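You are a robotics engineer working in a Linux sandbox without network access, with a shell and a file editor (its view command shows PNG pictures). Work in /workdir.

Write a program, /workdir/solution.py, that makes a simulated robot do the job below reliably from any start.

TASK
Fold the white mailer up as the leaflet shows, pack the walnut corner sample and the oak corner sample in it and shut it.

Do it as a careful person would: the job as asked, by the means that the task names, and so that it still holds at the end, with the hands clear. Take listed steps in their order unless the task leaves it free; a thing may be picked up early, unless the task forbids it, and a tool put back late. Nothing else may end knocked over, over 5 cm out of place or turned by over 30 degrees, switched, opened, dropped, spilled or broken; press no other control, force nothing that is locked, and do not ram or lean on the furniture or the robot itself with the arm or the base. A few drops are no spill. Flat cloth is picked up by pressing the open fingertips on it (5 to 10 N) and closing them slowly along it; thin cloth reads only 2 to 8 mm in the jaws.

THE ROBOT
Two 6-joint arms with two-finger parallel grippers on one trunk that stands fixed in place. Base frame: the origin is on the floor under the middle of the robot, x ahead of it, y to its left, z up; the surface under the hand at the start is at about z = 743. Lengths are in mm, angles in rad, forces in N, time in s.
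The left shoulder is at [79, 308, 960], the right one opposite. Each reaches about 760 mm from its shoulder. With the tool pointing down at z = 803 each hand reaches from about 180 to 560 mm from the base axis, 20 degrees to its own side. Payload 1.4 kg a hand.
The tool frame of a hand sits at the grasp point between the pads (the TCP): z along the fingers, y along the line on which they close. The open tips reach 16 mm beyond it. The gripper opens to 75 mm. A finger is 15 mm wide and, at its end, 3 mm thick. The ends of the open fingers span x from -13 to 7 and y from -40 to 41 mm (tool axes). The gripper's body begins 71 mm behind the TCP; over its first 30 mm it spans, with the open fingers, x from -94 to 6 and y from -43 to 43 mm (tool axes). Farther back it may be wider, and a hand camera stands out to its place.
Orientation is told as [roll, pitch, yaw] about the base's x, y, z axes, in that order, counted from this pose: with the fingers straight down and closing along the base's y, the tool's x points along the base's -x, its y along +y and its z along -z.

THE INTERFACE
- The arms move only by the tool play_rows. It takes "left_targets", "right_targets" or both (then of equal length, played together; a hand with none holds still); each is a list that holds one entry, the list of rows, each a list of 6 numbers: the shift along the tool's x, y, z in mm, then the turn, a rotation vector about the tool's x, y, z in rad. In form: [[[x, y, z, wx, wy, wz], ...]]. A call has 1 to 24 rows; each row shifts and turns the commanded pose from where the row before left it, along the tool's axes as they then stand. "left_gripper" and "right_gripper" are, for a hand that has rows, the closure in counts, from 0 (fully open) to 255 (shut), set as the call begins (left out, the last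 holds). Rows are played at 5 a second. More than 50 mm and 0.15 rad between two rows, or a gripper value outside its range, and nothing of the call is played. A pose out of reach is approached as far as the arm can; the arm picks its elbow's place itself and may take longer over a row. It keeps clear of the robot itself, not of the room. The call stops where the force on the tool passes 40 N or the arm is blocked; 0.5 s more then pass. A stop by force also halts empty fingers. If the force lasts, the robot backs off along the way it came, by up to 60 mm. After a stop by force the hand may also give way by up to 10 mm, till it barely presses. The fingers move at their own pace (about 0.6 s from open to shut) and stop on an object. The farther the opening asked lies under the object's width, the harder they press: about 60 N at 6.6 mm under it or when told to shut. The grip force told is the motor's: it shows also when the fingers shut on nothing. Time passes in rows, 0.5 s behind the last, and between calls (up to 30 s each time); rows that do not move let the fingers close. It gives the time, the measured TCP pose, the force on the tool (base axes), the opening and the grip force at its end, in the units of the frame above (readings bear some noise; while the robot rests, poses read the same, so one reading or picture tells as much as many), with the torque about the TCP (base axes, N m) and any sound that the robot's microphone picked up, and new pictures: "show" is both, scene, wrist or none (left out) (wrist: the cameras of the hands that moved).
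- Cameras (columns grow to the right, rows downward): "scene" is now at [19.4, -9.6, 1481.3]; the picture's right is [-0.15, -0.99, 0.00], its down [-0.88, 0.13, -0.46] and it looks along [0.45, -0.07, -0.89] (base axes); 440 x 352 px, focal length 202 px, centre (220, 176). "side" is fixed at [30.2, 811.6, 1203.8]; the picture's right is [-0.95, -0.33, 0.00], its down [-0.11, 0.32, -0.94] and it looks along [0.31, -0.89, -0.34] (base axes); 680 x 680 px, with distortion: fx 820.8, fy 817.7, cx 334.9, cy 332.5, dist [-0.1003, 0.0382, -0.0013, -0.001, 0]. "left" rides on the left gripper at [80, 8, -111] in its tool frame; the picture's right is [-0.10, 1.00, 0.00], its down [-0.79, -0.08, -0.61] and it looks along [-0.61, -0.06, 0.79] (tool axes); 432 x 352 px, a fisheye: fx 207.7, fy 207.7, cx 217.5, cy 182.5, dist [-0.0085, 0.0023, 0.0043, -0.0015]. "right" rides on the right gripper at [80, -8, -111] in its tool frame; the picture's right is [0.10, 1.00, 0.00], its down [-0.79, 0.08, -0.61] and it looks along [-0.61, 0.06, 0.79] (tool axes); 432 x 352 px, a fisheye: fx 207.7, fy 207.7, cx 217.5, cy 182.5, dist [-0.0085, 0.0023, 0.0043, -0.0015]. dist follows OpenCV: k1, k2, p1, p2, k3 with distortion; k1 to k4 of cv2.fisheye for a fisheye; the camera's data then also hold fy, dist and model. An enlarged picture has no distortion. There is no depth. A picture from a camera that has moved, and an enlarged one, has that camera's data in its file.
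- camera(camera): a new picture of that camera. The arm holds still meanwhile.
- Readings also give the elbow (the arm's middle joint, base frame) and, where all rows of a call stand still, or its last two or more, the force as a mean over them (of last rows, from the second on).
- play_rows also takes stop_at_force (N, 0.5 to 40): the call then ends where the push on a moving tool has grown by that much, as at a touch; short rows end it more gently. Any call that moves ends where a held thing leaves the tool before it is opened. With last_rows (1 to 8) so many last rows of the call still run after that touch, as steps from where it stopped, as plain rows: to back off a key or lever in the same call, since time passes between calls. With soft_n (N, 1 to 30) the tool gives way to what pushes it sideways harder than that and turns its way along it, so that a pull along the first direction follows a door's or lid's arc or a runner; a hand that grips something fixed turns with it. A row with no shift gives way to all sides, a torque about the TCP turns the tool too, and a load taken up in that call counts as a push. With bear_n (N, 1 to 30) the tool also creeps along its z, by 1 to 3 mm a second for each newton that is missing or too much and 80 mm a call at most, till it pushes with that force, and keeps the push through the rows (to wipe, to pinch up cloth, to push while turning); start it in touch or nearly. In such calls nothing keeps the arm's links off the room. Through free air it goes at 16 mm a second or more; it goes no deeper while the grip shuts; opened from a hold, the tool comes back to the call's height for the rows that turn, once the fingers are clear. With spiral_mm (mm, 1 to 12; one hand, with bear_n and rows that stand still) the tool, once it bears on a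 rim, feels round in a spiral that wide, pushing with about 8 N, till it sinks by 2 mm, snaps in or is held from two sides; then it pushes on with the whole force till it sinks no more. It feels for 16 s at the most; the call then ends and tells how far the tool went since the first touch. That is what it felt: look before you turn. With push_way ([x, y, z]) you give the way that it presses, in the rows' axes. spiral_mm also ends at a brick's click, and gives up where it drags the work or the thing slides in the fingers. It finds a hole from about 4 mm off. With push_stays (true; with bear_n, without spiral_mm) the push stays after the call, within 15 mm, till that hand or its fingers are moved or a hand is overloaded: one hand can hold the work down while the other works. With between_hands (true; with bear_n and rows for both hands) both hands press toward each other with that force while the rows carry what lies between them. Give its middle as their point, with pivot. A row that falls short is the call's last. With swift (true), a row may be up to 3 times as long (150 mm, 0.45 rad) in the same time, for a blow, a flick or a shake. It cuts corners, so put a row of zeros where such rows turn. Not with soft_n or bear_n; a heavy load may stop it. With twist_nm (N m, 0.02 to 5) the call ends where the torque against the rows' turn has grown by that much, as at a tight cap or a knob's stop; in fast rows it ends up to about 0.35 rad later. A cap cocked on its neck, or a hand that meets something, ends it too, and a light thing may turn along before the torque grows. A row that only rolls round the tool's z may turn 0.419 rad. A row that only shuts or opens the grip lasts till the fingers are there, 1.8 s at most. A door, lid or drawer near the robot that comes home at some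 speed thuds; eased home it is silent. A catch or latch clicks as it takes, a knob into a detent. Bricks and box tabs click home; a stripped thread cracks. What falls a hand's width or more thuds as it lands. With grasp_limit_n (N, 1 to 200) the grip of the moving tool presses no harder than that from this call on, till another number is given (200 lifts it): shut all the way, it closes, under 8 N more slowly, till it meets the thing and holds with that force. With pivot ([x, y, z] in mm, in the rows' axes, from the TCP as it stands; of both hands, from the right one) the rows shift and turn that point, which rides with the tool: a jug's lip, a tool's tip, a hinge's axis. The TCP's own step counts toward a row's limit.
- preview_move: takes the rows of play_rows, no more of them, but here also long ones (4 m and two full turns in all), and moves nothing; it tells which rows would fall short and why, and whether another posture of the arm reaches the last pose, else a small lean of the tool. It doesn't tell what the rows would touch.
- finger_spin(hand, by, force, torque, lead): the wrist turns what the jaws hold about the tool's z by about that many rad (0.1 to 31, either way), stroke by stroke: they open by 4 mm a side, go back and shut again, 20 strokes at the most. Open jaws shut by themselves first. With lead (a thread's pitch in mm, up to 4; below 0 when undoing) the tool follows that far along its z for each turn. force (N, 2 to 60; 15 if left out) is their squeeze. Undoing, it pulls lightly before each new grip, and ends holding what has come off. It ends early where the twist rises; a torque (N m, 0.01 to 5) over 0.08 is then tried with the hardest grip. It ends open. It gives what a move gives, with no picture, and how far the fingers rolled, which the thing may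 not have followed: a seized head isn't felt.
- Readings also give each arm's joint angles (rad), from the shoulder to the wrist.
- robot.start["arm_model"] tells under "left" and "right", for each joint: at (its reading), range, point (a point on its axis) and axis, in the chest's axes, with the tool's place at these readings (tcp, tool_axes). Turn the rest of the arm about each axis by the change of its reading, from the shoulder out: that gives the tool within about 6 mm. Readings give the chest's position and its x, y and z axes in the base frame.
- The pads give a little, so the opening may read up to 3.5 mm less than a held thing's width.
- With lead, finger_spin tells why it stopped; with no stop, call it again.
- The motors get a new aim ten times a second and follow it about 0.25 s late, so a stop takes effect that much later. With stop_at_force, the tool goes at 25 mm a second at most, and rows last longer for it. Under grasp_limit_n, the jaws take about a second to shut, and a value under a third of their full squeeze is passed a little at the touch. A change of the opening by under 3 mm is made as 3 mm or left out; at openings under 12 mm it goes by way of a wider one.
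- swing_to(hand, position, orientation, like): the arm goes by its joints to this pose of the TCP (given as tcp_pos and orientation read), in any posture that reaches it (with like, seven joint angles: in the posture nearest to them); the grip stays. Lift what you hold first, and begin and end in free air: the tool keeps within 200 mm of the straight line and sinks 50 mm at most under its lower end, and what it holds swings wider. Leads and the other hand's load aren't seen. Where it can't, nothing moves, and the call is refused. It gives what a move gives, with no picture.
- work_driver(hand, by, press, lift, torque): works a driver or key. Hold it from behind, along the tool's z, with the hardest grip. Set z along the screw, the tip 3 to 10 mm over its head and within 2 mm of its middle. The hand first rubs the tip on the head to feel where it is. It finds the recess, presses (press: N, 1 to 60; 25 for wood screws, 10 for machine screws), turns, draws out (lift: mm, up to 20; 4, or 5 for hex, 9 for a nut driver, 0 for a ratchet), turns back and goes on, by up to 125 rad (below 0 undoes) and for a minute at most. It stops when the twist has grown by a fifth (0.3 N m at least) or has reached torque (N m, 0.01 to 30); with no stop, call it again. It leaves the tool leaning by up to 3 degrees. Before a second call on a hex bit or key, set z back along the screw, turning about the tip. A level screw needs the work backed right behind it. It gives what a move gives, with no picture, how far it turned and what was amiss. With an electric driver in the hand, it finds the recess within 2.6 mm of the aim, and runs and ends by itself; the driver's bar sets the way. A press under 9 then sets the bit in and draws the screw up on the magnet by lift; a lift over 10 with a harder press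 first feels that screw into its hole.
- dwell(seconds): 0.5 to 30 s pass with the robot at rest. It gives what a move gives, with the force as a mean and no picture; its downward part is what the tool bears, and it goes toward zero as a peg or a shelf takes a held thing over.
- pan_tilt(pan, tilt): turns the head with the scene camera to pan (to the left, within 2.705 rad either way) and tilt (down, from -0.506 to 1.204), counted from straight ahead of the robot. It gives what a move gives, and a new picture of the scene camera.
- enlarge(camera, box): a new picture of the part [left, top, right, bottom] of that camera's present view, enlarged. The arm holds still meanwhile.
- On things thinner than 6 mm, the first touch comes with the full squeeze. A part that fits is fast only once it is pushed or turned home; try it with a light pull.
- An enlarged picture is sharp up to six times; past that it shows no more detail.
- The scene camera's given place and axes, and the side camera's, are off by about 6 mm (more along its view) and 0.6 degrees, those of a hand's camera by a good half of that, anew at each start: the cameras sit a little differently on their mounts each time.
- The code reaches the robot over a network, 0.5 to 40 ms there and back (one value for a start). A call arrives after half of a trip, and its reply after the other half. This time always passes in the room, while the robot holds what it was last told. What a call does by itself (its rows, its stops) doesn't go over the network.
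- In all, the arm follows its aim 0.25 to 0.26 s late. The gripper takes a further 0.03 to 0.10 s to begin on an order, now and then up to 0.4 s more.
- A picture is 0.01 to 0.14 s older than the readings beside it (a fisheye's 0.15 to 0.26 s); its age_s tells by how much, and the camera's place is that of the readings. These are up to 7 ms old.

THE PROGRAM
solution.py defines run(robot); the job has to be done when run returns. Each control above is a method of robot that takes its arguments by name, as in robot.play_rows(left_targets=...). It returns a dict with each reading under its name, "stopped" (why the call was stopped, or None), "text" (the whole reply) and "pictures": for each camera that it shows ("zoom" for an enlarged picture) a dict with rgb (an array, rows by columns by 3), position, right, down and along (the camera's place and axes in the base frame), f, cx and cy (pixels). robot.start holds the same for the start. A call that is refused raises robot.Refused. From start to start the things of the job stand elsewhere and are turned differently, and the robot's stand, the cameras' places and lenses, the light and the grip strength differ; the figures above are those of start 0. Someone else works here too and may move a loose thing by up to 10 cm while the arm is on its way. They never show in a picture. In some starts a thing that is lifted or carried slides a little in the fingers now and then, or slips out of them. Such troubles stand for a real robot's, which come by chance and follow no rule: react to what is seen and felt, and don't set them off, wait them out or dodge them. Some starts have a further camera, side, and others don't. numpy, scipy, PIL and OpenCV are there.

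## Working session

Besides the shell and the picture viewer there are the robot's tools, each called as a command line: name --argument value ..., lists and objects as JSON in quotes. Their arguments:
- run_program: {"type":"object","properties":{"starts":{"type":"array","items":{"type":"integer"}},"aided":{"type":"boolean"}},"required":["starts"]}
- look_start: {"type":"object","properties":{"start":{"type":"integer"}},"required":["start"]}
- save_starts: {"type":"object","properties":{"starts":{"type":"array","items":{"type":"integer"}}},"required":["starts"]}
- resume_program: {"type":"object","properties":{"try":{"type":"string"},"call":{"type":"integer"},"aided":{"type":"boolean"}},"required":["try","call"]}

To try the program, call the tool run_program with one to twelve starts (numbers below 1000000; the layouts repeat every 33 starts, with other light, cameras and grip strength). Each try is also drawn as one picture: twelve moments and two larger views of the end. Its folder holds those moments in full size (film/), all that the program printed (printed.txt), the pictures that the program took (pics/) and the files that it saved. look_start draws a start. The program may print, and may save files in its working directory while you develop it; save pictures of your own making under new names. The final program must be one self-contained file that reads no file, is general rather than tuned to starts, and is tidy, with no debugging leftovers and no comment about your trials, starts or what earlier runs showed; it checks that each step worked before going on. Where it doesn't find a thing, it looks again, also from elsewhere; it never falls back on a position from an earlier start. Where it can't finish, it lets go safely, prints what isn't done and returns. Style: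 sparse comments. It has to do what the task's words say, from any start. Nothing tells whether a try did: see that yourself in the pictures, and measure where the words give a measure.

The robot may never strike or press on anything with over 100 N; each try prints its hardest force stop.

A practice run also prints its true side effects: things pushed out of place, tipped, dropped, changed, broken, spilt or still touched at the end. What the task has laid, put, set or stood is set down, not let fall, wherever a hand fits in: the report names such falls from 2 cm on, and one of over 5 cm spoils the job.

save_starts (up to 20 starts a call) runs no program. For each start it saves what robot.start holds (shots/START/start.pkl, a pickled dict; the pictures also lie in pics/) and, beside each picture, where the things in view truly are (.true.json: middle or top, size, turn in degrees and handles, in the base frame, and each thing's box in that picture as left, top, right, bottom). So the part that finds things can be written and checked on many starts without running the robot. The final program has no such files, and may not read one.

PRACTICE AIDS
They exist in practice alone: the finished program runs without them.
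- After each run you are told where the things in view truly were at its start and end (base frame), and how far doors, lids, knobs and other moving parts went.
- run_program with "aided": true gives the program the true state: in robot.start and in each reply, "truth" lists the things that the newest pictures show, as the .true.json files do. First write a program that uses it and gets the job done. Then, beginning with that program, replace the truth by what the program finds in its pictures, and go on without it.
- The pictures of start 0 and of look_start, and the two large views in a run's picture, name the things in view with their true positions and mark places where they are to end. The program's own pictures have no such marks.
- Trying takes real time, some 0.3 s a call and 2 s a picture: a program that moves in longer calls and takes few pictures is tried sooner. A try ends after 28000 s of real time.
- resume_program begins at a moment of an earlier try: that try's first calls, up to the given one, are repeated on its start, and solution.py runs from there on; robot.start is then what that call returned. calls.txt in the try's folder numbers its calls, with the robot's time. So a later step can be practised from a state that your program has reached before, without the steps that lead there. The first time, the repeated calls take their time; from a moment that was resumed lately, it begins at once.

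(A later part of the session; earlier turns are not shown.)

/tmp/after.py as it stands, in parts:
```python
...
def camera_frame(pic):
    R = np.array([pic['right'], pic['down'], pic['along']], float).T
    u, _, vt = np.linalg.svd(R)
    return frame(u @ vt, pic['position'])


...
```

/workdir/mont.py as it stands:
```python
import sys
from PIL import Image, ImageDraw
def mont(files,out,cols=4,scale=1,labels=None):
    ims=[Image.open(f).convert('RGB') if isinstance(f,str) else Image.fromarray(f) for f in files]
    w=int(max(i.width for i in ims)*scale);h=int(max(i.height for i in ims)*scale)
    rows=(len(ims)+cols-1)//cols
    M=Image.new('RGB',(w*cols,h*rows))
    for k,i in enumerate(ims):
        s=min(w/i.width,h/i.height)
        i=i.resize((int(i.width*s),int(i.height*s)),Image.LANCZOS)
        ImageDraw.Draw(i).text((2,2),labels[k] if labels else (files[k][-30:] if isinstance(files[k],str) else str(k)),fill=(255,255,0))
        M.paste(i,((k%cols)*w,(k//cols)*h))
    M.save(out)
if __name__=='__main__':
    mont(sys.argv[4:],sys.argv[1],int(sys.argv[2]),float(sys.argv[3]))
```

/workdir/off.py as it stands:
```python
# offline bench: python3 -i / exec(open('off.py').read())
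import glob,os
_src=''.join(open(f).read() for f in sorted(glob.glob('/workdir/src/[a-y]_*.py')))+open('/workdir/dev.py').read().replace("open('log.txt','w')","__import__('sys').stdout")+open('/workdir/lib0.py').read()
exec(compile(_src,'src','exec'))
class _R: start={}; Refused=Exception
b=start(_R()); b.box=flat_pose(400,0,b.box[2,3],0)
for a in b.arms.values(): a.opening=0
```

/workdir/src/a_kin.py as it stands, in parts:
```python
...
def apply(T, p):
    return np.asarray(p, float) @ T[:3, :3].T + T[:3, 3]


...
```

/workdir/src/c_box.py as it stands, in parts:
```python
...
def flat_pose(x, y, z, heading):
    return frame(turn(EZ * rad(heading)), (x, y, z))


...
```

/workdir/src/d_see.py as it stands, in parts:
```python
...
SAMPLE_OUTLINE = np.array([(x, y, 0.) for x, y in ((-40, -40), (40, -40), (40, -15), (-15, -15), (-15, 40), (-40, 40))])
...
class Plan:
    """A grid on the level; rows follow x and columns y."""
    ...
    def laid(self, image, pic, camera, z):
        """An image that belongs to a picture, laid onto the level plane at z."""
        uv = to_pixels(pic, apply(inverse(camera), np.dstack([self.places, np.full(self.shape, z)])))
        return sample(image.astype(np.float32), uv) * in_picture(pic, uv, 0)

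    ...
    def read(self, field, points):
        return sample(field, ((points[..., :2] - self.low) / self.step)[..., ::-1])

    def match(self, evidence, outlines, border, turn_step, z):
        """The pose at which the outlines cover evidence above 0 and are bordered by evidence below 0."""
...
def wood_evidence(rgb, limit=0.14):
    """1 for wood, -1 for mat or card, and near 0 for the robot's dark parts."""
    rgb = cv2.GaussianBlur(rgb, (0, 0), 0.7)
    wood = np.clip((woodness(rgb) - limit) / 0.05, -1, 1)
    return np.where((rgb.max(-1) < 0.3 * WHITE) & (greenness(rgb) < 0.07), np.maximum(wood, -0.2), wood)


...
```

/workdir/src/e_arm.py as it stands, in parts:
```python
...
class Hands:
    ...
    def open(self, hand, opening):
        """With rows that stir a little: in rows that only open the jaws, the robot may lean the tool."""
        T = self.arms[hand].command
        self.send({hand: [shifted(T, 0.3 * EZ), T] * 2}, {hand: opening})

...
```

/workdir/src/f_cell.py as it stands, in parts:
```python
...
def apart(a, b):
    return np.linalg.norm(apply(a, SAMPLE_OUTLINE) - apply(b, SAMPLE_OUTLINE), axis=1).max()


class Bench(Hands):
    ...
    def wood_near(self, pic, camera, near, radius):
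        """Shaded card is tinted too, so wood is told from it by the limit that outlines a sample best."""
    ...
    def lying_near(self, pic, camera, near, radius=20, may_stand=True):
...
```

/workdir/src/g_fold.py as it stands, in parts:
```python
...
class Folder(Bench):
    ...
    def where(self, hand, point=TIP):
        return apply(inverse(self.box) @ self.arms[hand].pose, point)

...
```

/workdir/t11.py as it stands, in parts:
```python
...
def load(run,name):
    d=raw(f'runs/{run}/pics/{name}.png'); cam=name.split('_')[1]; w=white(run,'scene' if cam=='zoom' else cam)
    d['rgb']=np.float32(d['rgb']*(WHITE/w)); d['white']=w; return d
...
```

View /workdir/m.png

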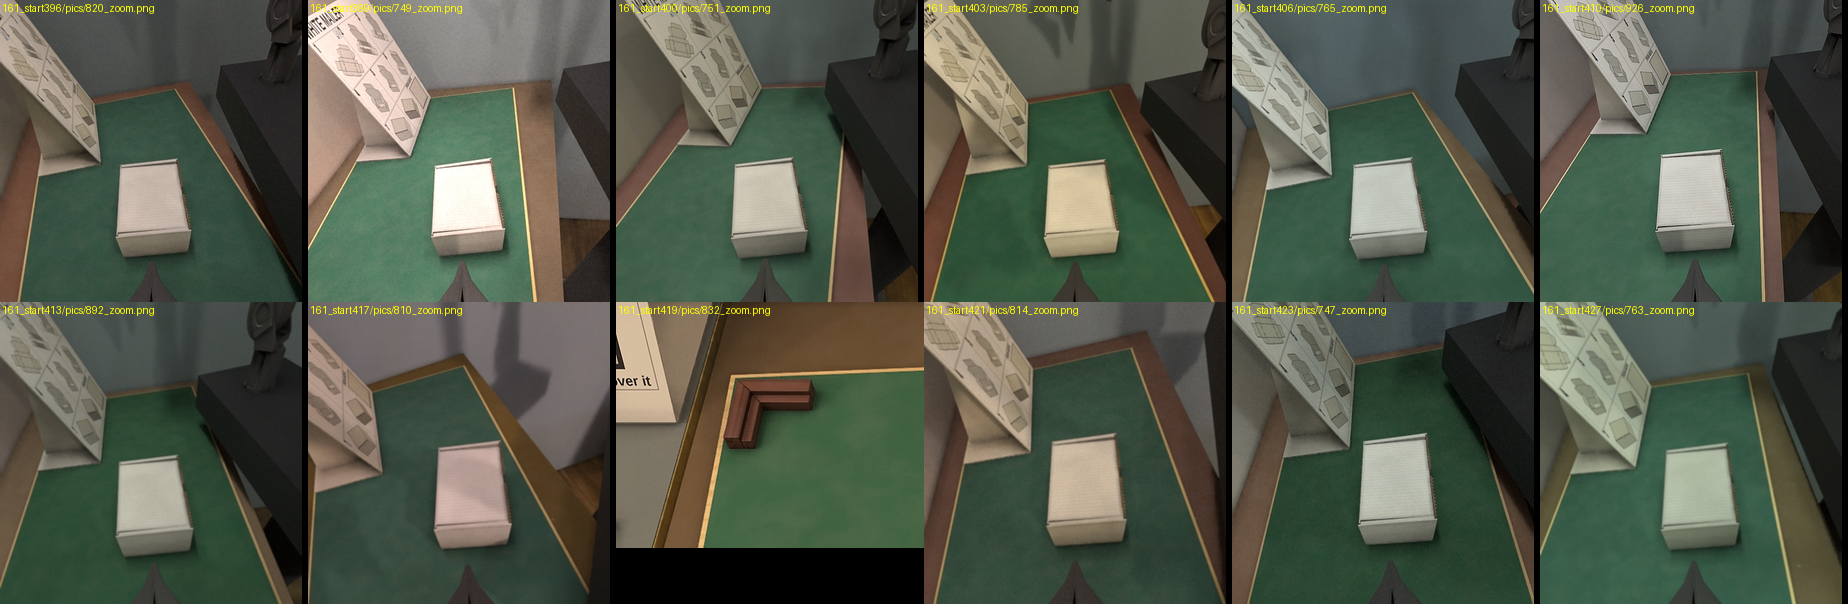

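```bash
cd /workdir && sed -n '/def in_tray/,$p' src/h_carry.py; grep -n "def " src/h_carry.py
```

```text
    def in_tray(self, pose):
        corners = apply(inverse(self.box) @ pose, SAMPLE_OUTLINE)
        return corners[:, 0].min() > -55 and corners[:, 0].max() < 68 and np.abs(corners[:, 1]).max() < 90

    def in_slot(self, pose):
        return self.in_tray(pose) and any(apart(pose, self.box @ slot(heading)) < 45 for heading in self.slots_filled)

    def pack(self):
        """Lays one sample into the tray, or first puts it where it can be taken the right way."""
        outside = [i for i in (0, 1) if not self.in_slot(self.samples[i])]
        fallen_in = [i for i in outside if self.in_tray(self.samples[i])]

        def best_hand(index, heading):
            return max((self.ease(hand, self.samples[index] @ grasp(-heading, 30)), hand) for hand in SIDE)

        def merit(index, heading):
            if len(outside) == 2:
                return min(best_hand(index, heading)[0], 8) + 0.1 * max(-20, best_hand(1 - index, heading + 180)[0])
            other = apply(inverse(self.box) @ self.samples[1 - index], SAMPLE_TOP)
            return min(20, cKDTree(other).query(apply(slot(heading), SAMPLE_TOP))[0].min())

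        index, heading = max(itertools.product(fallen_in or outside, range(0, 360, 90)),
                             key=lambda choice: merit(*choice))
        (ease, hand), G = best_hand(index, heading), grasp(-heading, 30)
        LOG('pack', index, heading, hand, ease)
        if ease < 3 or fallen_in:
            places = self.free_places(index, self.plan.filled([apply(self.box, rectangle((-150, -200), (150, 200)))]))
            goals = [T for T in places[:900:3] if self.ease('left' if T[1, 3] > 0 else 'right', T @ G) > 20]
            if not self.shift_sample(index, goals):
                raise Trouble('a sample is out of reach')
        elif self.pick(hand, index, G):
            T = self.box @ slot(heading) @ G
            inward = self.way((-8, -0.9 * slot(heading)[1, 3], 0))
            self.travel(hand, shifted(T, inward + 88 * EZ), self.table + 100, speed=150, check=self.check_place)
            self.settle(hand, within=3)
            self.check_hold(hand)
            self.move({hand: [shifted(T, inward + 45 * EZ), shifted(T, 30 * EZ)]}, 50)
            self.set_down(hand, T)
            self.samples.insert(index, self.box @ slot(heading))
            self.slots_filled.append(heading)
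            self.move({hand: [shifted(T, inward + 50 * EZ), shifted(T, inward + 90 * EZ)]}, 80)
        self.rest(hand)

    def awkwardness(self, pose):
        """How ill a place of the blank suits the arms, the board and what stands on it."""
        (x, y), plan = pose[:2, 3], self.plan
        heading = heading_of(pose) - 3 - 0.05 * y
        borne = apply(pose, [(-75, 110, 0), (-75, -110, 0), (-25, 262, 0), (-25, -262, 0), (-110, 55, 0),
                             (300, 80, 0), (300, -80, 0)])
        overhang = max(0, *plan.read(self.off_board, borne))
        crowded = max(0, 18 - plan.read(self.off_stand, apply(pose, RIM)).min(),
                      -self.off_stand[plan.filled([apply(pose, HIGH_ZONE)]) > 0].min())
        beyond = max(0, 15 - plan.read(self.off_fence, apply(pose, FAR_LEFT)).min())
        ills = vec(x - 388, max(0, 355 - x), y, heading, overhang, crowded, beyond)
        return np.sum((ills / (25, 7, 70, 3.5, 6, 5, 10)) ** 2)

    def work_place(self):
        def pose(x):
            return flat_pose(x[0], x[1], self.box[2, 3], x[2])
        steps = np.array([(20., 0, 0), (0, 40, 2), (0, 0, 3)])
        found = [climb(lambda x: -self.awkwardness(pose(x)), (380, y, 3), steps) for y in (-60, 30, 120)]
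        return min(map(pose, found), key=self.awkwardness)

    def route(self, goal):
        """Poses of the blank on its way to the goal, clear of the stand."""
        routes = []
        for aside in itertools.product((0, -30, -60), (0, 40, 80, 120)):
            pivot = apply(goal, MIDDLE) + vec(*aside, 0)
            turning = [shifted(T, pivot - apply(T, MIDDLE)) for T in (self.box, goal)]
            for stations in ([self.box, goal], [self.box, *turning, goal]):
                poses = [blend(A, B, t, MIDDLE) for A, B in zip(stations, stations[1:]) for t in
                         np.linspace(0, 1, 2 + int(np.abs(apply(A, CORNERS) - apply(B, CORNERS)).max() / 15))[1:]]
                near = max(0, 12 - min(self.plan.read(self.off_stand, apply(T, RIM)).min() for T in poses))
                routes.append((len(poses) + 5 * near, [self.box] + poses))
        return min(routes, key=lambda route: route[0])[1]

    def peg(self, hand, pose, corner, off=0.):
        """The shut fingers in one of the blank's four hollow corners."""
        R = pointing_down(hand, apply(pose, corner * (72, 176, 0)))
        size = np.abs((pose[:3, :3].T @ R)[:, :2]) @ (7.5, 2.5)
        place = apply(pose, corner * (vec(64, 168.5, 0) + size + off) - HALF * EZ)
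        return frame(R, place + 6 * np.hypot(*R[:2, 2]) * EZ - R @ TIP)

    def catch_up(self, *hands):
        """Pushes on as far as hands that drag the mailer trail their aim."""
        def harder(arm):
            return arm.push + (apply(arm.goal, TIP) - apply(arm.pose, TIP)) * (0.1, 0.1, 0) + EZ / 2

        for _ in range(3):
            self.move({}, pushes={hand: harder(self.arms[hand]) for hand in hands})

    def slide(self, route):
        """Two fingers in opposite corners take the blank along as far as they reach."""
        clockwise, options = heading_of(inverse(route[0]) @ route[-1]) < 0, []
        for x, y in itertools.product((1, -1), repeat=2):
            corners, count = {'left': vec(x, y, 0), 'right': vec(-x, -y, 0)}, 0
            for pose in route:
                pegs = {hand: self.peg(hand, pose, corners[hand]) for hand in SIDE}
                if (min(self.room(hand, T, 0) for hand, T in pegs.items()) < -12 or
                        gap(*(self.arms[hand].balls(T, 0) for hand, T in pegs.items())) < (50 if count else 65)):
                    break
                count += 1
            merit = count * (1 + 0.5 * ((x * y < 0) == clockwise)) / (1 + 2 * self.failed_corners.count((x, y)))
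            options.append((merit * (count > 1), count, corners))
        _, count, corners = max(options, key=lambda option: option[0])
        self.failed_corners += (tuple(corners['left'][:2]),)
        LOG('slide', count, len(route), corners['left'])
        if count < 2:
            raise Trouble('the mailer is out of reach')

        def pegs(pose, off=0., up=0.):
            return {hand: shifted(self.peg(hand, pose, corners[hand], off), up * EZ) for hand in SIDE}

        for hand, T in pegs(route[0], 13, 14).items():
            self.arms[hand].point = TIP
            self.reach(hand, T, 70, 0, 2.5)
        self.move(pegs(route[0], 13), 25)
        stations = [pegs(route[0], 13)] + [pegs(pose) for pose in route[:count]]
        paths = {hand: [station[hand] for station in stations] for hand in SIDE}
        pushes = {hand: [2.5 * unit(apply(B, TIP) - apply(A, TIP) + 1e-3) - 4 * EZ for A, B in zip(path, path[1:])]
                  for hand, path in paths.items()}
        self.move({}, pushes={hand: pushes[hand][0] for hand in SIDE})
        self.move({hand: path[1:] for hand, path in paths.items()}, 45, pushes)
        self.catch_up(*SIDE)
        self.box, self.failed_corners = route[count - 1], ()
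        self.move(pegs(self.box, 6, 2), 30, dict.fromkeys(SIDE, NO_PUSH))
        self.move(pegs(self.box, 8, 50), 80)
        self.rest()

    def drag(self, goal):
        """Brings the half-made mailer to the goal by its upright front wall."""
        def path(hand, flip, side):
            R = across(-EX, 90 - self.angles['front'], side, flip)
            G = frame(R, self.spot('front', (-110, 45 * SIDE[hand], 0)) - R @ TIP)
            return hand, [blend(self.box, goal, t, MIDDLE) @ G for t in np.linspace(0, 1, 5)]

        hand, poses = max((path(*way) for way in itertools.product(SIDE, (1, -1), (15, 0, 30))),
                          key=lambda option: min(20, *(self.room(option[0], T, 36) for T in option[1])))
        self.arms[hand].point = TIP
        self.reach(hand, backed(poses[0], 40), 110, 36, 3)
        self.move({hand: poses[0]}, 50)
        self.settle(hand, within=2)
        self.grip(hand, 0, 12)
        self.move({hand: poses[1:]}, 50, {hand: [-2 * EZ] * 4})
        self.catch_up(hand)
        self.box = goal
        self.move({}, pushes={hand: NO_PUSH}, openings={hand: 36}, grasp_limit_n=200)
        self.move({hand: backed(poses[-1], 45)}, 60)
        self.rest(hand)


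9:def shoulder_distance(hand, place):
13:def pointing_down(hand, place):
21:def grasp(heading, lean, along=9., skew=0.):
28:def slot(heading):
37:    def ease(self, hand, T, things=None):
45:    def things_beside(self, index):
51:    def grasps(self, index):
62:    def pick(self, hand, index, G):
80:    def check_hold(self, hand):
84:    def set_down(self, hand, T):
93:    def withdraw(self):
104:    def topple(self, index):
121:    def shift_sample(self, index, goals):
145:    def free_places(self, index, kept_clear):
157:    def in_the_way(self, kept_clear):
162:    def park(self, kept_clear):
175:    def in_tray(self, pose):
179:    def in_slot(self, pose):
182:    def pack(self):
187:        def best_hand(index, heading):
190:        def merit(index, heading):
218:    def awkwardness(self, pose):
231:    def work_place(self):
232:        def pose(x):
238:    def route(self, goal):
251:    def peg(self, hand, pose, corner, off=0.):
258:    def catch_up(self, *hands):
260:        def harder(arm):
266:    def slide(self, route):
285:        def pegs(pose, off=0., up=0.):
304:    def drag(self, goal):
306:        def path(hand, flip, side):
```

```bash
cd /workdir; sed -n '1,174p' src/h_carry.py; python3 mont.py m.png 4 1 runs/161_start419/pics/{737_left,750_left,763_left,775_left,801_left,825_left,830_scene,744_zoom}.png; cat e_lid.py; grep -n "def again" -A22 lib0.py
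```

```text
# Around the mailer: where the hands pass low over the board, and where they need room above it.
LOW_ZONES = (rectangle((-115, -380), (110, 380)), rectangle((150, 0), (280, 305)))
HIGH_ZONE = np.array([(-130, 0, 0), (-130, -460, 0), (55, -460, 0), (103, -400, 0), (118, -365, 0), (118, 0, 0)])
FAR_LEFT = np.array([(265, 365, 0), (225, 410, 0)])
MIDDLE = vec(70, 0, 0)
CORNERS = np.concatenate([panel[3] for panel in PANELS.values()])


def shoulder_distance(hand, place):
    return np.linalg.norm(place[..., :2] - (60, 300 * SIDE[hand]), axis=-1)


def pointing_down(hand, place):
    """Tool axes in which the hand reaches a place easily."""
    heading = deg(np.arctan2(place[1] - 300 * SIDE[hand], place[0] - 60))
    roll = np.interp(place[0], (230, 310), (1, 0)) * (np.copysign(90, heading) - heading)
    R = tool_axes(heading + roll, np.interp(shoulder_distance(hand, place), (420, 640), (0, 38)), heading + 180)
    return turn(EY * rad(np.interp(place[0], (165, 255), (40, 0)))) @ R


def grasp(heading, lean, along=9., skew=0.):
    """A tool pose in a sample's frame, with the jaws across one of its two legs."""
    R = tool_axes(heading + skew, lean, heading + skew + 180)
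    place = vec(along, -27.5, 0) if heading % 180 == 0 else vec(-27.5, along, 0)
    return frame(R, place + 6 * abs(np.sin(rad(lean))) * EZ - R @ TIP)


def slot(heading):
    """A sample's place in the tray; the one that is turned half round from it completes a frame."""
    return flat_pose(2, 19.5 if heading % 360 >= 180 else -19.5, HALF, heading)


class Carrier(Folder):
    """Carries the samples and slides the flat blank."""
    failed_corners = ()

    def ease(self, hand, T, things=None):
        """How well the hand can stand at T and come down to it."""
        ease = min(25, *(200 * self.arms[hand].joints_for(shifted(T, z * EZ))[1] - 6 for z in (0, 50)))
        if ease < -12:
            return ease
        ease = min(ease, *self.clearance(hand, T, 62)[1:] + (0, 10))
        return ease if things is None else ease - np.sqrt(self.crowding(hand, [shifted(T, 4 * EZ)], 60, things))

    def things_beside(self, index):
        pose = self.samples.pop(index)
        things = cKDTree(self.obstacles())
        self.samples.insert(index, pose)
        return things

    def grasps(self, index):
        """The ways to take a sample: ease, hand, the grasp to close with and the grasp that results."""
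        pose, things, ways = self.samples[index], self.things_beside(index), []
        choices = itertools.product(SIDE, range(0, 360, 90), (-20, 5, 30, 45), (9, 27), (0, 18, -18, 34, -34))
        for hand, heading, lean, along, skew in choices:
            ease = self.ease(hand, pose @ grasp(heading, lean, along, skew), things)
            if ease > -12:
                ways.append((ease - lean / 10 - along / 3 - abs(skew) / 2, hand,
                             grasp(heading, lean, along, skew), grasp(heading, lean, along)))
        return sorted(ways, key=lambda way: -way[0])

    def pick(self, hand, index, G):
        """Returns False if the sample no longer lies where it was seen."""
        arm, expected = self.arms[hand], self.samples[index]
        arm.point = TIP
        self.reach(hand, shifted(expected @ G, 50 * EZ), 110, 62, 4)
        pose = self.lying_near(self.hand_view(hand), arm.camera, expected, 30, may_stand=False)
        if pose is None or apart(pose, expected) > 25:
            return False
        del self.samples[index]
        self.move({hand: [shifted(pose @ G, 28 * EZ), shifted(pose @ G, 2 * EZ)]}, 50)
        self.move({}, pushes={hand: -4 * EZ})
        self.grip(hand, 0, 200)
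        LOG('picked', arm.opening, apply(inverse(pose) @ arm.pose, TIP), apart(pose, expected))
        self.check_hold(hand)
        self.load, self.taken = apply(inverse(G), SAMPLE_TOP - 10 * EZ), (hand, pose @ G)
        self.move({}, pushes={hand: NO_PUSH})
        return True

    def check_hold(self, hand):
        if not 11 < self.arms[hand].opening < 28:
            raise Trouble('the sample is not in the jaws')

    def set_down(self, hand, T):
        self.settle(hand, within=2)
        self.check_hold(hand)
        self.move({hand: T}, 30)
        self.move({}, pushes={hand: -3 * EZ})
        self.load = NO_LOAD
        self.open(hand, 38)
        self.move({hand: shifted(T, 35 * EZ)}, 40, {hand: NO_PUSH})

    def withdraw(self):
        """A sample that is still in the jaws first goes back to where it was taken."""
        for _ in range(2):
            if len(self.load):
                with suppress(Trouble):
                    hand, T = self.taken
                    self.check_hold(hand)
                    self.travel(hand, shifted(T, 10 * EZ), self.table + 100, speed=150)
                    self.set_down(hand, T)
        super().withdraw()

    def topple(self, index):
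        """Tips a sample that stands on its edge over to the roomier side."""
        pose, things, options = self.samples[index], self.things_beside(index), []
        for hand, side in itertools.product(SIDE, (-1, 1)):
            R = pointing_down(hand, pose[:3, 3])
            path = [frame(R, apply(pose, (-27, 16, 9 + side * depth)) - R @ TIP) for depth in (-32, 28)]
            landing = apply(pose, [(40, -30, 9 + 35 * side), (-40, -30, 9 + 90 * side), (-15, -30, 9 + 90 * side)])
            room = min(15, things.query(landing)[0].min(), -self.plan.read(self.off_board, landing).max())
            options.append((min(self.ease(hand, T, things) for T in path) + room - 2 * side, hand, path))
        _, hand, path = max(options, key=lambda option: option[0])
        LOG('topple', hand, _, path[0][:3, 3], path[1][:3, 3])
        self.arms[hand].point = TIP
        self.reach(hand, path[0], 115, 0, 3)
        self.move({hand: path[1]}, 25)
        self.move({hand: shifted(path[1], 50 * EZ)}, 80)
        self.rest(hand)

    def shift_sample(self, index, goals):
        """Lays a sample at one of the first goals that a hand can bring it to; False if there is none."""
        pose, things, options = self.samples[index], self.things_beside(index), []
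        for first, hand, closing, held in self.grasps(index)[:8]:
            within_reach = (goal for goal in goals
                            if shoulder_distance(hand, goal[:3, 3]) < 590 and self.ease(hand, goal @ held) > 15)
            for rank, goal in enumerate(itertools.islice(within_reach, 0, 120, 4)):
                second, turning = self.ease(hand, goal @ held, things), abs(heading_of(inverse(pose) @ goal))
                if second > 0:
                    options.append((first + second - rank / 5 - turning / 30, hand, closing, held, goal))
        if not options:
            return False
        _, hand, closing, held, goal = max(options, key=lambda option: option[0])
        goal = shifted(goal, (self.ground(goal) - goal[2, 3]) * EZ)
        LOG('shift', hand, pose[:2, 3], goal[:2, 3], _)
        if self.pick(hand, index, closing):
            self.travel(hand, shifted(goal @ held, 10 * EZ), self.table + (100 if self.angles['front'] > 20 else 42),
                        speed=150)
            self.set_down(hand, goal @ held)
            self.samples.insert(index, goal)
        self.lift_off(hand)
        self.rest(hand)
        return True

    def free_places(self, index, kept_clear):
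        """Poses for a sample on the board and outside the mask, the near and roomy ones first."""
        plan, other = self.plan, self.plan.filled([apply(self.samples[1 - index], SAMPLE_OUTLINE)])
        room = np.min([plan.distance(kept_clear) - 8, -self.off_board - 3, self.off_stand - 35,
                       plan.distance(other) - 30], 0)
        spots, places = plan.places[::3, ::3][room[::3, ::3] > 0], []
        for heading in range(0, 360, 30):
            least = plan.read(room, spots[:, None] + apply(flat_pose(0, 0, 0, heading), SAMPLE_TOP)[:, :2]).min(1)
            cost = np.linalg.norm(spots - self.samples[index][:2, 3], axis=1) - 4 * np.minimum(least, 20)
            places += [(c, flat_pose(*spot, self.table, heading)) for c, spot in zip(cost[least > 0], spots[least > 0])]
        return [pose for _, pose in sorted(places, key=lambda place: place[0])]

    def in_the_way(self, kept_clear):
        distance = self.plan.distance(kept_clear)
        return [i for i, pose in enumerate(self.samples)
                if self.plan.read(distance, apply(pose, SAMPLE_OUTLINE)).min() < -5]

    def park(self, kept_clear):
        index = min(self.in_the_way(kept_clear), key=lambda i: self.samples[i][1, 3])
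        if self.shift_sample(index, self.free_places(index, kept_clear)):
            return
        middle = vec(410, 0.3 * self.box[1, 3], self.table)
        if np.linalg.norm(self.samples[index][:3, 3] - middle) > 40:
            moved = self.shift_sample(index, [flat_pose(*middle, heading) for heading in range(0, 360, 8)])
        else:
            nook = self.plan.distance(self.plan.filled([apply(self.samples[1 - index], SAMPLE_OUTLINE)])) < 0
            moved = self.shift_sample(1 - index, self.free_places(1 - index, kept_clear | nook)[::-1])
        if not moved:
            raise Trouble('there is no place for a sample')

def run(robot):
    global SEE
    if DRY: return full(robot,'fold_up shut','006_start22/ck_cal.pkl')
    def SEE(b,h,label,at=(0,0,30)):
        LOG(label,tip(b,h)[0],'to',apply(inverse(b.box)@b.arms[h].goal,b.arms[h].point),'op',b.arms[h].opening,' '.join(x for x in ANG(b,(0,0,70)).split() if '=' not in x or x.split('=')[0] in ('lid','tuck','back')))
        if SNAPS: SNAP(b,'0 '+str(label),'side',(10,0,100),140)
    def f(b):
        b.side=SIDE_PIC(b); b.close_lid(); b.look_at_lid()
    Job.f=f
    full(robot,'f',CK)
SNAPS=False
def SIDE_PIC(b):
    return b.robot.camera(camera='side')['pictures']['side'] if SNAPS else None
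CK='148_start114/ck_682.pkl'
143:def again(robot,steps):
144-    full(robot,steps,find_ck(robot))
145-def find_ck(robot):
146-    import glob
147-    for d in sorted(glob.glob('/workdir/runs/*'))[::-1]:
148-        try: calls=[l.split() for l in open(d+'/calls.txt')]
149-        except OSError: continue
150-        for c in calls[::-1]:
151-            if c[0].isdigit() and abs(float(c[1])-robot.start['time'])<.35 and glob.glob(f'{d}/ck_{c[0]}.pkl'):
152-                A=pickle.load(open(f'{d}/ck_{c[0]}.pkl','rb'))[1]['arms']
153-                if 'left_tcp_pos' not in robot.start or all(np.linalg.norm(A[h]['raw'][:3,3]-robot.start[h+'_tcp_pos'])<3 for h in SIDE): LOG('FROM',d,c[0]); return f'{d[14:]}/ck_{c[0]}.pkl'
```

View /workdir/m.png

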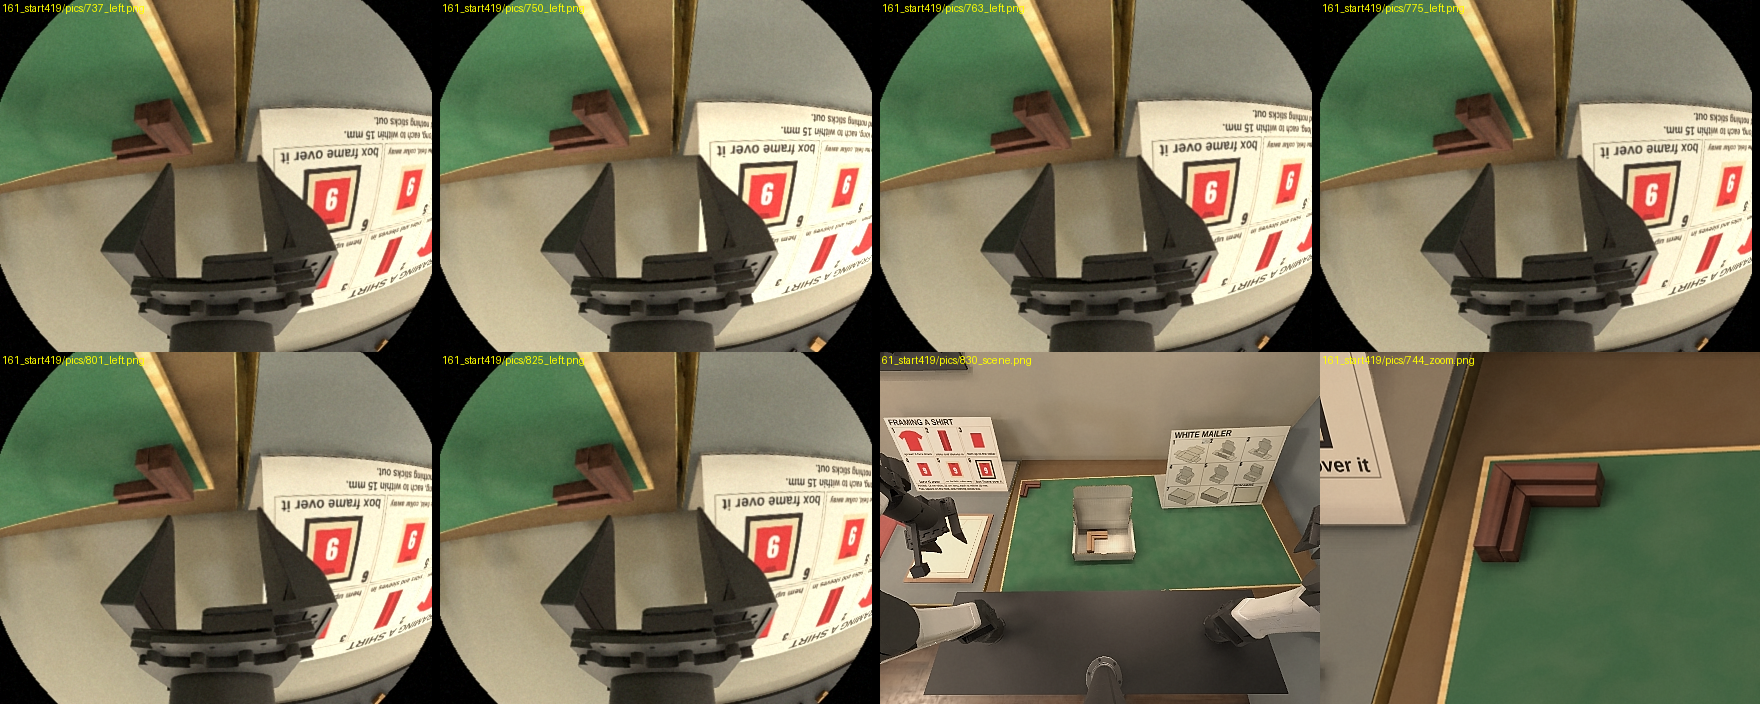

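```bash
cd /workdir && grep -n "def wood_evidence" -A8 src/d_see.py; grep -n "def fit_sample" -A32 src/d_see.py; cat t15.py | head -40; cat runs/161_start419/pics/737_left.json | head -c 700
```

```text
91:def wood_evidence(rgb, limit=0.14):
92-    """1 for wood, -1 for mat or card, and near 0 for the robot's dark parts."""
93-    rgb = cv2.GaussianBlur(rgb, (0, 0), 0.7)
94-    wood = np.clip((woodness(rgb) - limit) / 0.05, -1, 1)
95-    return np.where((rgb.max(-1) < 0.3 * WHITE) & (greenness(rgb) < 0.07), np.maximum(wood, -0.2), wood)
96-
97-
98-def climb(score, x, steps, rounds=4):
99-    x, best = np.array(x, float), score(x)
112:def fit_sample(evidence, pic, camera, pose, stance=np.eye(4)):
113-    """Refines a sample's pose by its outline; also gives the share and the pixels of it that look like wood."""
114-    view = inverse(camera) @ pose
115-
116-    def covered(x):
117-        mask = np.zeros(evidence.shape, np.uint8)
118-        for uv in to_pixels(pic, apply(view @ flat_pose(x[0], x[1], 0, x[2]) @ stance, SAMPLE_BLOCKS)):
119-            cv2.fillConvexPoly(mask, cv2.convexHull(np.round(16 * uv).astype(np.int32)), 1, shift=4)
120-        return evidence[mask > 0]
121-    x = climb(lambda x: covered(x).sum(), np.zeros(3), np.diag([4., 4., 6.]))
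122-    wood = covered(x) > 0
123-    return pose @ flat_pose(x[0], x[1], 0, x[2]) @ stance, wood.sum() / (len(wood) + 20), wood.sum()
124-
125-
126-def peak(scores, offsets):
127-    """Sub-step place and height of each row's maximum."""
128-    rows = np.arange(len(scores))
129-    k = np.clip(scores.argmax(1), 1, scores.shape[1] - 2)
130-    a, b, c = scores[rows, k - 1], scores[rows, k], scores[rows, k + 1]
131-    fine = np.clip((c - a) / np.maximum(2 * (2 * b - a - c), 1e-6), -1, 1)
132-    return offsets[k] + fine * (offsets[1] - offsets[0]), b
133-
134-
135-def image_normals(pic, view, points, normals, tangents):
136-    uv = to_pixels(pic, apply(view, points))
137-    along = to_pixels(pic, apply(view, points + tangents)) - uv
138-    n = np.c_[-along[:, 1], along[:, 0]] / (np.linalg.norm(along, axis=1, keepdims=True) + 1e-9)
139-    return uv, n * np.sign(np.sum(n * (to_pixels(pic, apply(view, points + normals)) - uv), 1))[:, None]
140-
141-
142-def rim_matches(pic, view, reach):
143-    """Where the flat blank's rim shows as a step from white to green; view takes it into the camera's axes."""
144-    red = cv2.GaussianBlur(pic['rgb'][..., 0], (0, 0), 0.6)
exec(open('t11.py').read().split("if __name__")[0])
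rng=np.random.default_rng(1); p0=load('159_start333','715_zoom'); C=camera_frame(p0); b.table=740.; b.box=flat_pose(0,900,741,0); b.off_board=-np.ones(b.plan.shape)
rec=[]
def LOG(*a): rec.append(a)
def paint(T,occl):
    p=dict(p0); q=apply(inverse(C),T[:3,3]); p['cx'],p['cy']=220-p['f']*q[0]/q[2],176-p['f']*q[1]/q[2]
    im=np.zeros((352,440,3),np.float32); im[:]=(45,80,60)
    for uv in to_pixels(p,apply(inverse(C)@T,SAMPLE_BLOCKS)): cv2.fillConvexPoly(im,cv2.convexHull(np.int32(16*uv)),(90,55,25),shift=4)
    if occl:
        w=im[...,0]>60; a=rng.uniform(0,6.28); d=np.cos(a)*np.indices(w.shape)[0]+np.sin(a)*np.indices(w.shape)[1]
        im[d>np.percentile(d[w],100-occl)]=rng.choice((40,170))
    p['rgb']=im; return p
for kind in ('stand','occl'):
    o=[]
    for k in range(45):
        F=flat_pose(rng.uniform(200,650),rng.uniform(-550,450),740,rng.uniform(0,360)); T=F@ON_EDGE if kind=='stand' else F
        p=paint(T,0 if kind=='stand' else rng.uniform(8,33))
        near,sc=b.plan.match(b.plan.laid(wood_evidence(p['rgb'])+1,p,C,752)-1,[SAMPLE_OUTLINE],15,15,740)
        rec.clear(); r=b.lying_near(p,C,near)
        if r is None:
            r=b.standing_near(p,C,near); o.append(f'[g{sc:.2f} 2nd '+('none]' if r is None else f'{np.linalg.norm(r[:3,3]-T[:3,3]):.0f}mm]'))
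        elif len(rec)==1: o.append(f'L{rec[0][4]:.2f}')
        else: o.append(f'({rec[0][4]:.2f} {rec[1][3]:.2f} x{rec[1][4]/rec[0][5]:.2f})')
    print(kind,*sorted(o))
{"position": [478.3, 399.2, 829.7], "right": [0.0834, 0.9915, 0.0992], "down": [0.0887, -0.1066, 0.9903], "along": [0.9926, -0.0738, -0.0969], "f": 207.7, "cx": 217.5, "cy": 182.5, "fy": 207.7, "dist": [-0.0085, 0.0023, 0.0043, -0.0015], "model": "fisheye", "age_s": 0.173}
```

```bash
cd /workdir && cat t11.py | head -40; cat t14.py | head -40; cat > t22.py <<'E'
exec(open('t11.py').read().split("if __name__")[0])
import glob
R='161_start419'
print(sorted(glob.glob(f'runs/{R}/pics/*_left.png'))[:3])
b.table=744.; b.box=flat_pose(369,-3,745,1); b.off_board=-np.ones(b.plan.shape)
p=load(R,'744_zoom'); C=camera_frame(p)
near,sc=b.plan.match(np.where(np.linalg.norm(b.plan.places-(638,320),axis=-1)<60,b.plan.laid(wood_evidence(p['rgb'])+1,p,C,756)-1,-.5),[SAMPLE_OUTLINE],15,15,744)
near=b.lying_near(p,C,near); ims=[]
for n in (737,750,801):
    p=load(R,f'{n}_left'); C=camera_frame(p)
    r=b.lying_near(p,C,near,30,False)
    print(n,None if r is None else apart(r,near))
    pose,score,ev=b.wood_near(p,C,near,30)
    plan=Plan(apply(near, SAMPLE_OUTLINE.mean(0)), [102] * 2, 3.)
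    ims+=[np.uint8(128+120*ev),cv2.resize(np.uint8(128+120*plan.laid(ev,p,C,756)),(352,352))]
cv2.imwrite('m.png',np.hstack(ims[:4]))
E
python3 t22.py
```

```text
exec(open('off.py').read())
import json
from PIL import Image
from mont import mont
def raw(f):
    d=json.load(open(f.replace('.png','.json'))); d['rgb']=np.array(Image.open(f).convert('RGB')); return d
def white(run,cam):
    fs=[f for f in sorted(glob.glob(f'runs/{run}/pics/*_{cam}.png')) if '/000_' not in f]
    return white_of(raw(fs[0])['rgb'])
def load(run,name):
    d=raw(f'runs/{run}/pics/{name}.png'); cam=name.split('_')[1]; w=white(run,'scene' if cam=='zoom' else cam)
    d['rgb']=np.float32(d['rgb']*(WHITE/w)); d['white']=w; return d
if __name__=='__main__':
    out=[]
    for run,name,tr in [('159_start337','148_right',(404,-49,751)),('159_start341','790_zoom',(408,-34,760)),('159_start341','788_scene',(408,-34,760)),('159_start333','715_zoom',(324,-439,741)),('159_start333','721_right',(324,-439,741))]:
        p=load(run,name); b.box=flat_pose(0,900,tr[2],0)
        print(run,name,p['white'],white_of(p['rgb']))
        b.off_board=-np.ones(b.plan.shape)
        P=flat_pose(tr[0],tr[1],b.table,0)
        b.lying_near(p,camera_frame(p),P,30); b.standing_near(p,camera_frame(p),P)
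        out+= [np.uint8(np.clip(p['rgb'],0,255)),np.uint8(127*(1+wood_evidence(p['rgb'])))]
    mont(out,'m.png',4,.8)
exec(open('t11.py').read().split("if __name__")[0])
out=[]
for run,name,tr in [('159_start337','148_right',(404,-49,751)),('159_start341','790_zoom',(408,-34,760)),('159_start341','788_scene',(408,-34,760)),('159_start333','715_zoom',(335,-445,741)),('159_start333','684_zoom',(335,-445,741)),('159_start333','721_right',(324,-439,741))]:
    p=load(run,name); b.box=flat_pose(0,900,tr[2],0); b.table=tr[2]-1.5
    print(run,name,p['white'])
    b.off_board=-np.ones(b.plan.shape)
    b.lying_near(p,camera_frame(p),flat_pose(tr[0],tr[1],b.table,0),30)
    out+= [np.uint8(np.clip(p['rgb'],0,255)),np.dstack([np.uint8(127*(1+wood_evidence(p['rgb'])))]*3)]
mont(out,'m.png',4,.7)
['runs/161_start419/pics/000_left.png', 'runs/161_start419/pics/013_left.png', 'runs/161_start419/pics/016_left.png']
[45] sample [640.5 346.5 744. ] 177.0 0.49 0.99 7958Traceback (most recent call last):
  File "/workdir/t22.py", line 11, in <module>
    r=b.lying_near(p,C,near,30,False)
  File "src", line 1216, in lying_near
  File "src", line 1207, in wood_near
  File "src", line 55, in apply
TypeError: 'NoneType' object is not subscriptable
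```

View /workdir/m.png

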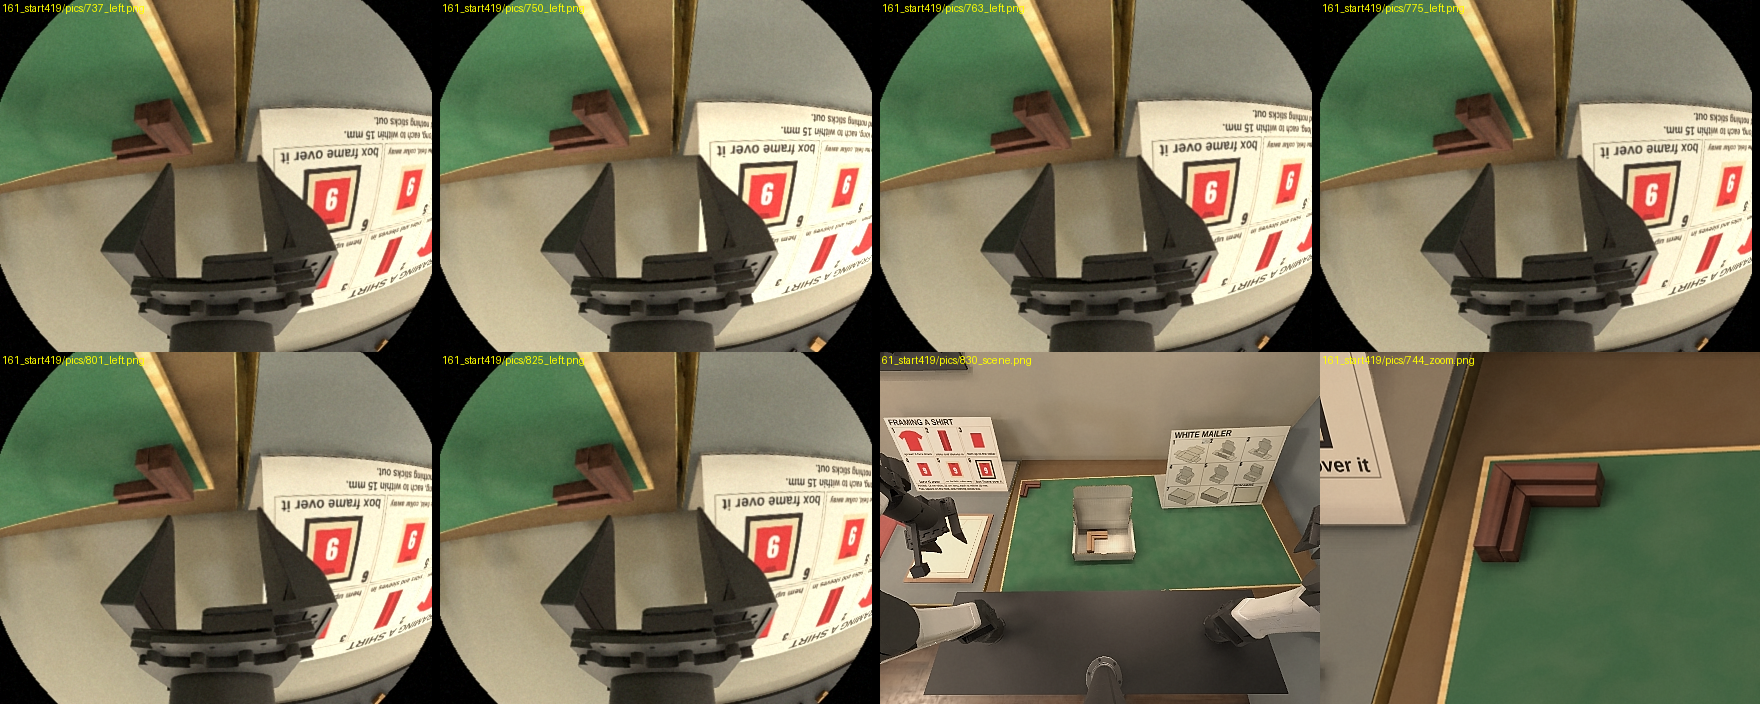

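```bash
cd /workdir && sed -i 's/^near=b.lying_near(p,C,near); ims=\[\]/near=flat_pose(640,340,744,178); ims=[]/' t22.py && python3 t22.py; sed -n 70,90p src/d_see.py; grep -h "picked" -B1 runs/1[3-6]*/log.txt | grep sample | awk '{print $(NF-2)}' | sort -n | head -20 | tr '\n' ' '; echo;  grep -h "picked" runs/1[3-6]*/log.txt | awk '{print $NF}' | sort -n | awk '{a[NR]=$1} END{print NR, a[int(NR/2)], a[int(NR*.9)], a[NR-1], a[NR]}'
```

```text
['runs/161_start419/pics/000_left.png', 'runs/161_start419/pics/013_left.png', 'runs/161_start419/pics/016_left.png']
[45] sample [666.2 312.3 744. ] -177.0 0.51 0.96 2491
737 39.89700963511493
[45] sample [662.7 313.3 744. ] -177.0 0.55 0.97 2582
750 36.992039893996086
[45] sample [668.7 311.3 744. ] -174.75 0.51 0.97 2467
801 43.19968074404916
    def match(self, evidence, outlines, border, turn_step, z):
        """The pose at which the outlines cover evidence above 0 and are bordered by evidence below 0."""
        middle = np.concatenate(outlines).mean(0)
        radius = np.linalg.norm(np.concatenate(outlines) - middle, axis=1).max()
        patch = Plan((0, 0), [self.step * (int((radius + border) / self.step) + 0.5)] * 2, self.step)
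        turns, scores = [turn(EZ * rad(a)) for a in range(0, 360, turn_step)], []
        for R in turns:
            depth = patch.distance(patch.filled([(outline - middle) @ R.T for outline in outlines]))
            ring = (depth > 0) & (depth <= border)
            template = (depth < 0) / np.sum(depth < 0) - ring / ring.sum()
            scores.append(cv2.matchTemplate(np.float32(evidence), np.float32(template / 2), cv2.TM_CCORR))
        n, i, k = np.unravel_index(np.argmax(scores), np.shape(scores))
        return frame(turns[n], vec(*(self.places[i, k] - patch.low), z) - turns[n] @ middle), scores[n][i, k]


def match_blank(pic, camera, z):
    plan, green = Plan(), greenness(pic['rgb']) > 0.09
    evidence = plan.laid(1. * (~green & (pic['rgb'].min(-1) > 0.6 * WHITE)) - green, pic, camera, z)
    return plan.match(evidence, [panel[3] for panel in PANELS.values()], 20, 3, z)


-178.5 -177.0 -176.25 -169.25 -167.0 -167.0 -163.25 -163.25 -153.0 -150.0 -150.0 -150.0 -148.5 -148.5 -148.5 -147.75 -139.25 -137.0 -133.0 -133.0 
169 2.51 4.62 7.18 7.88
```

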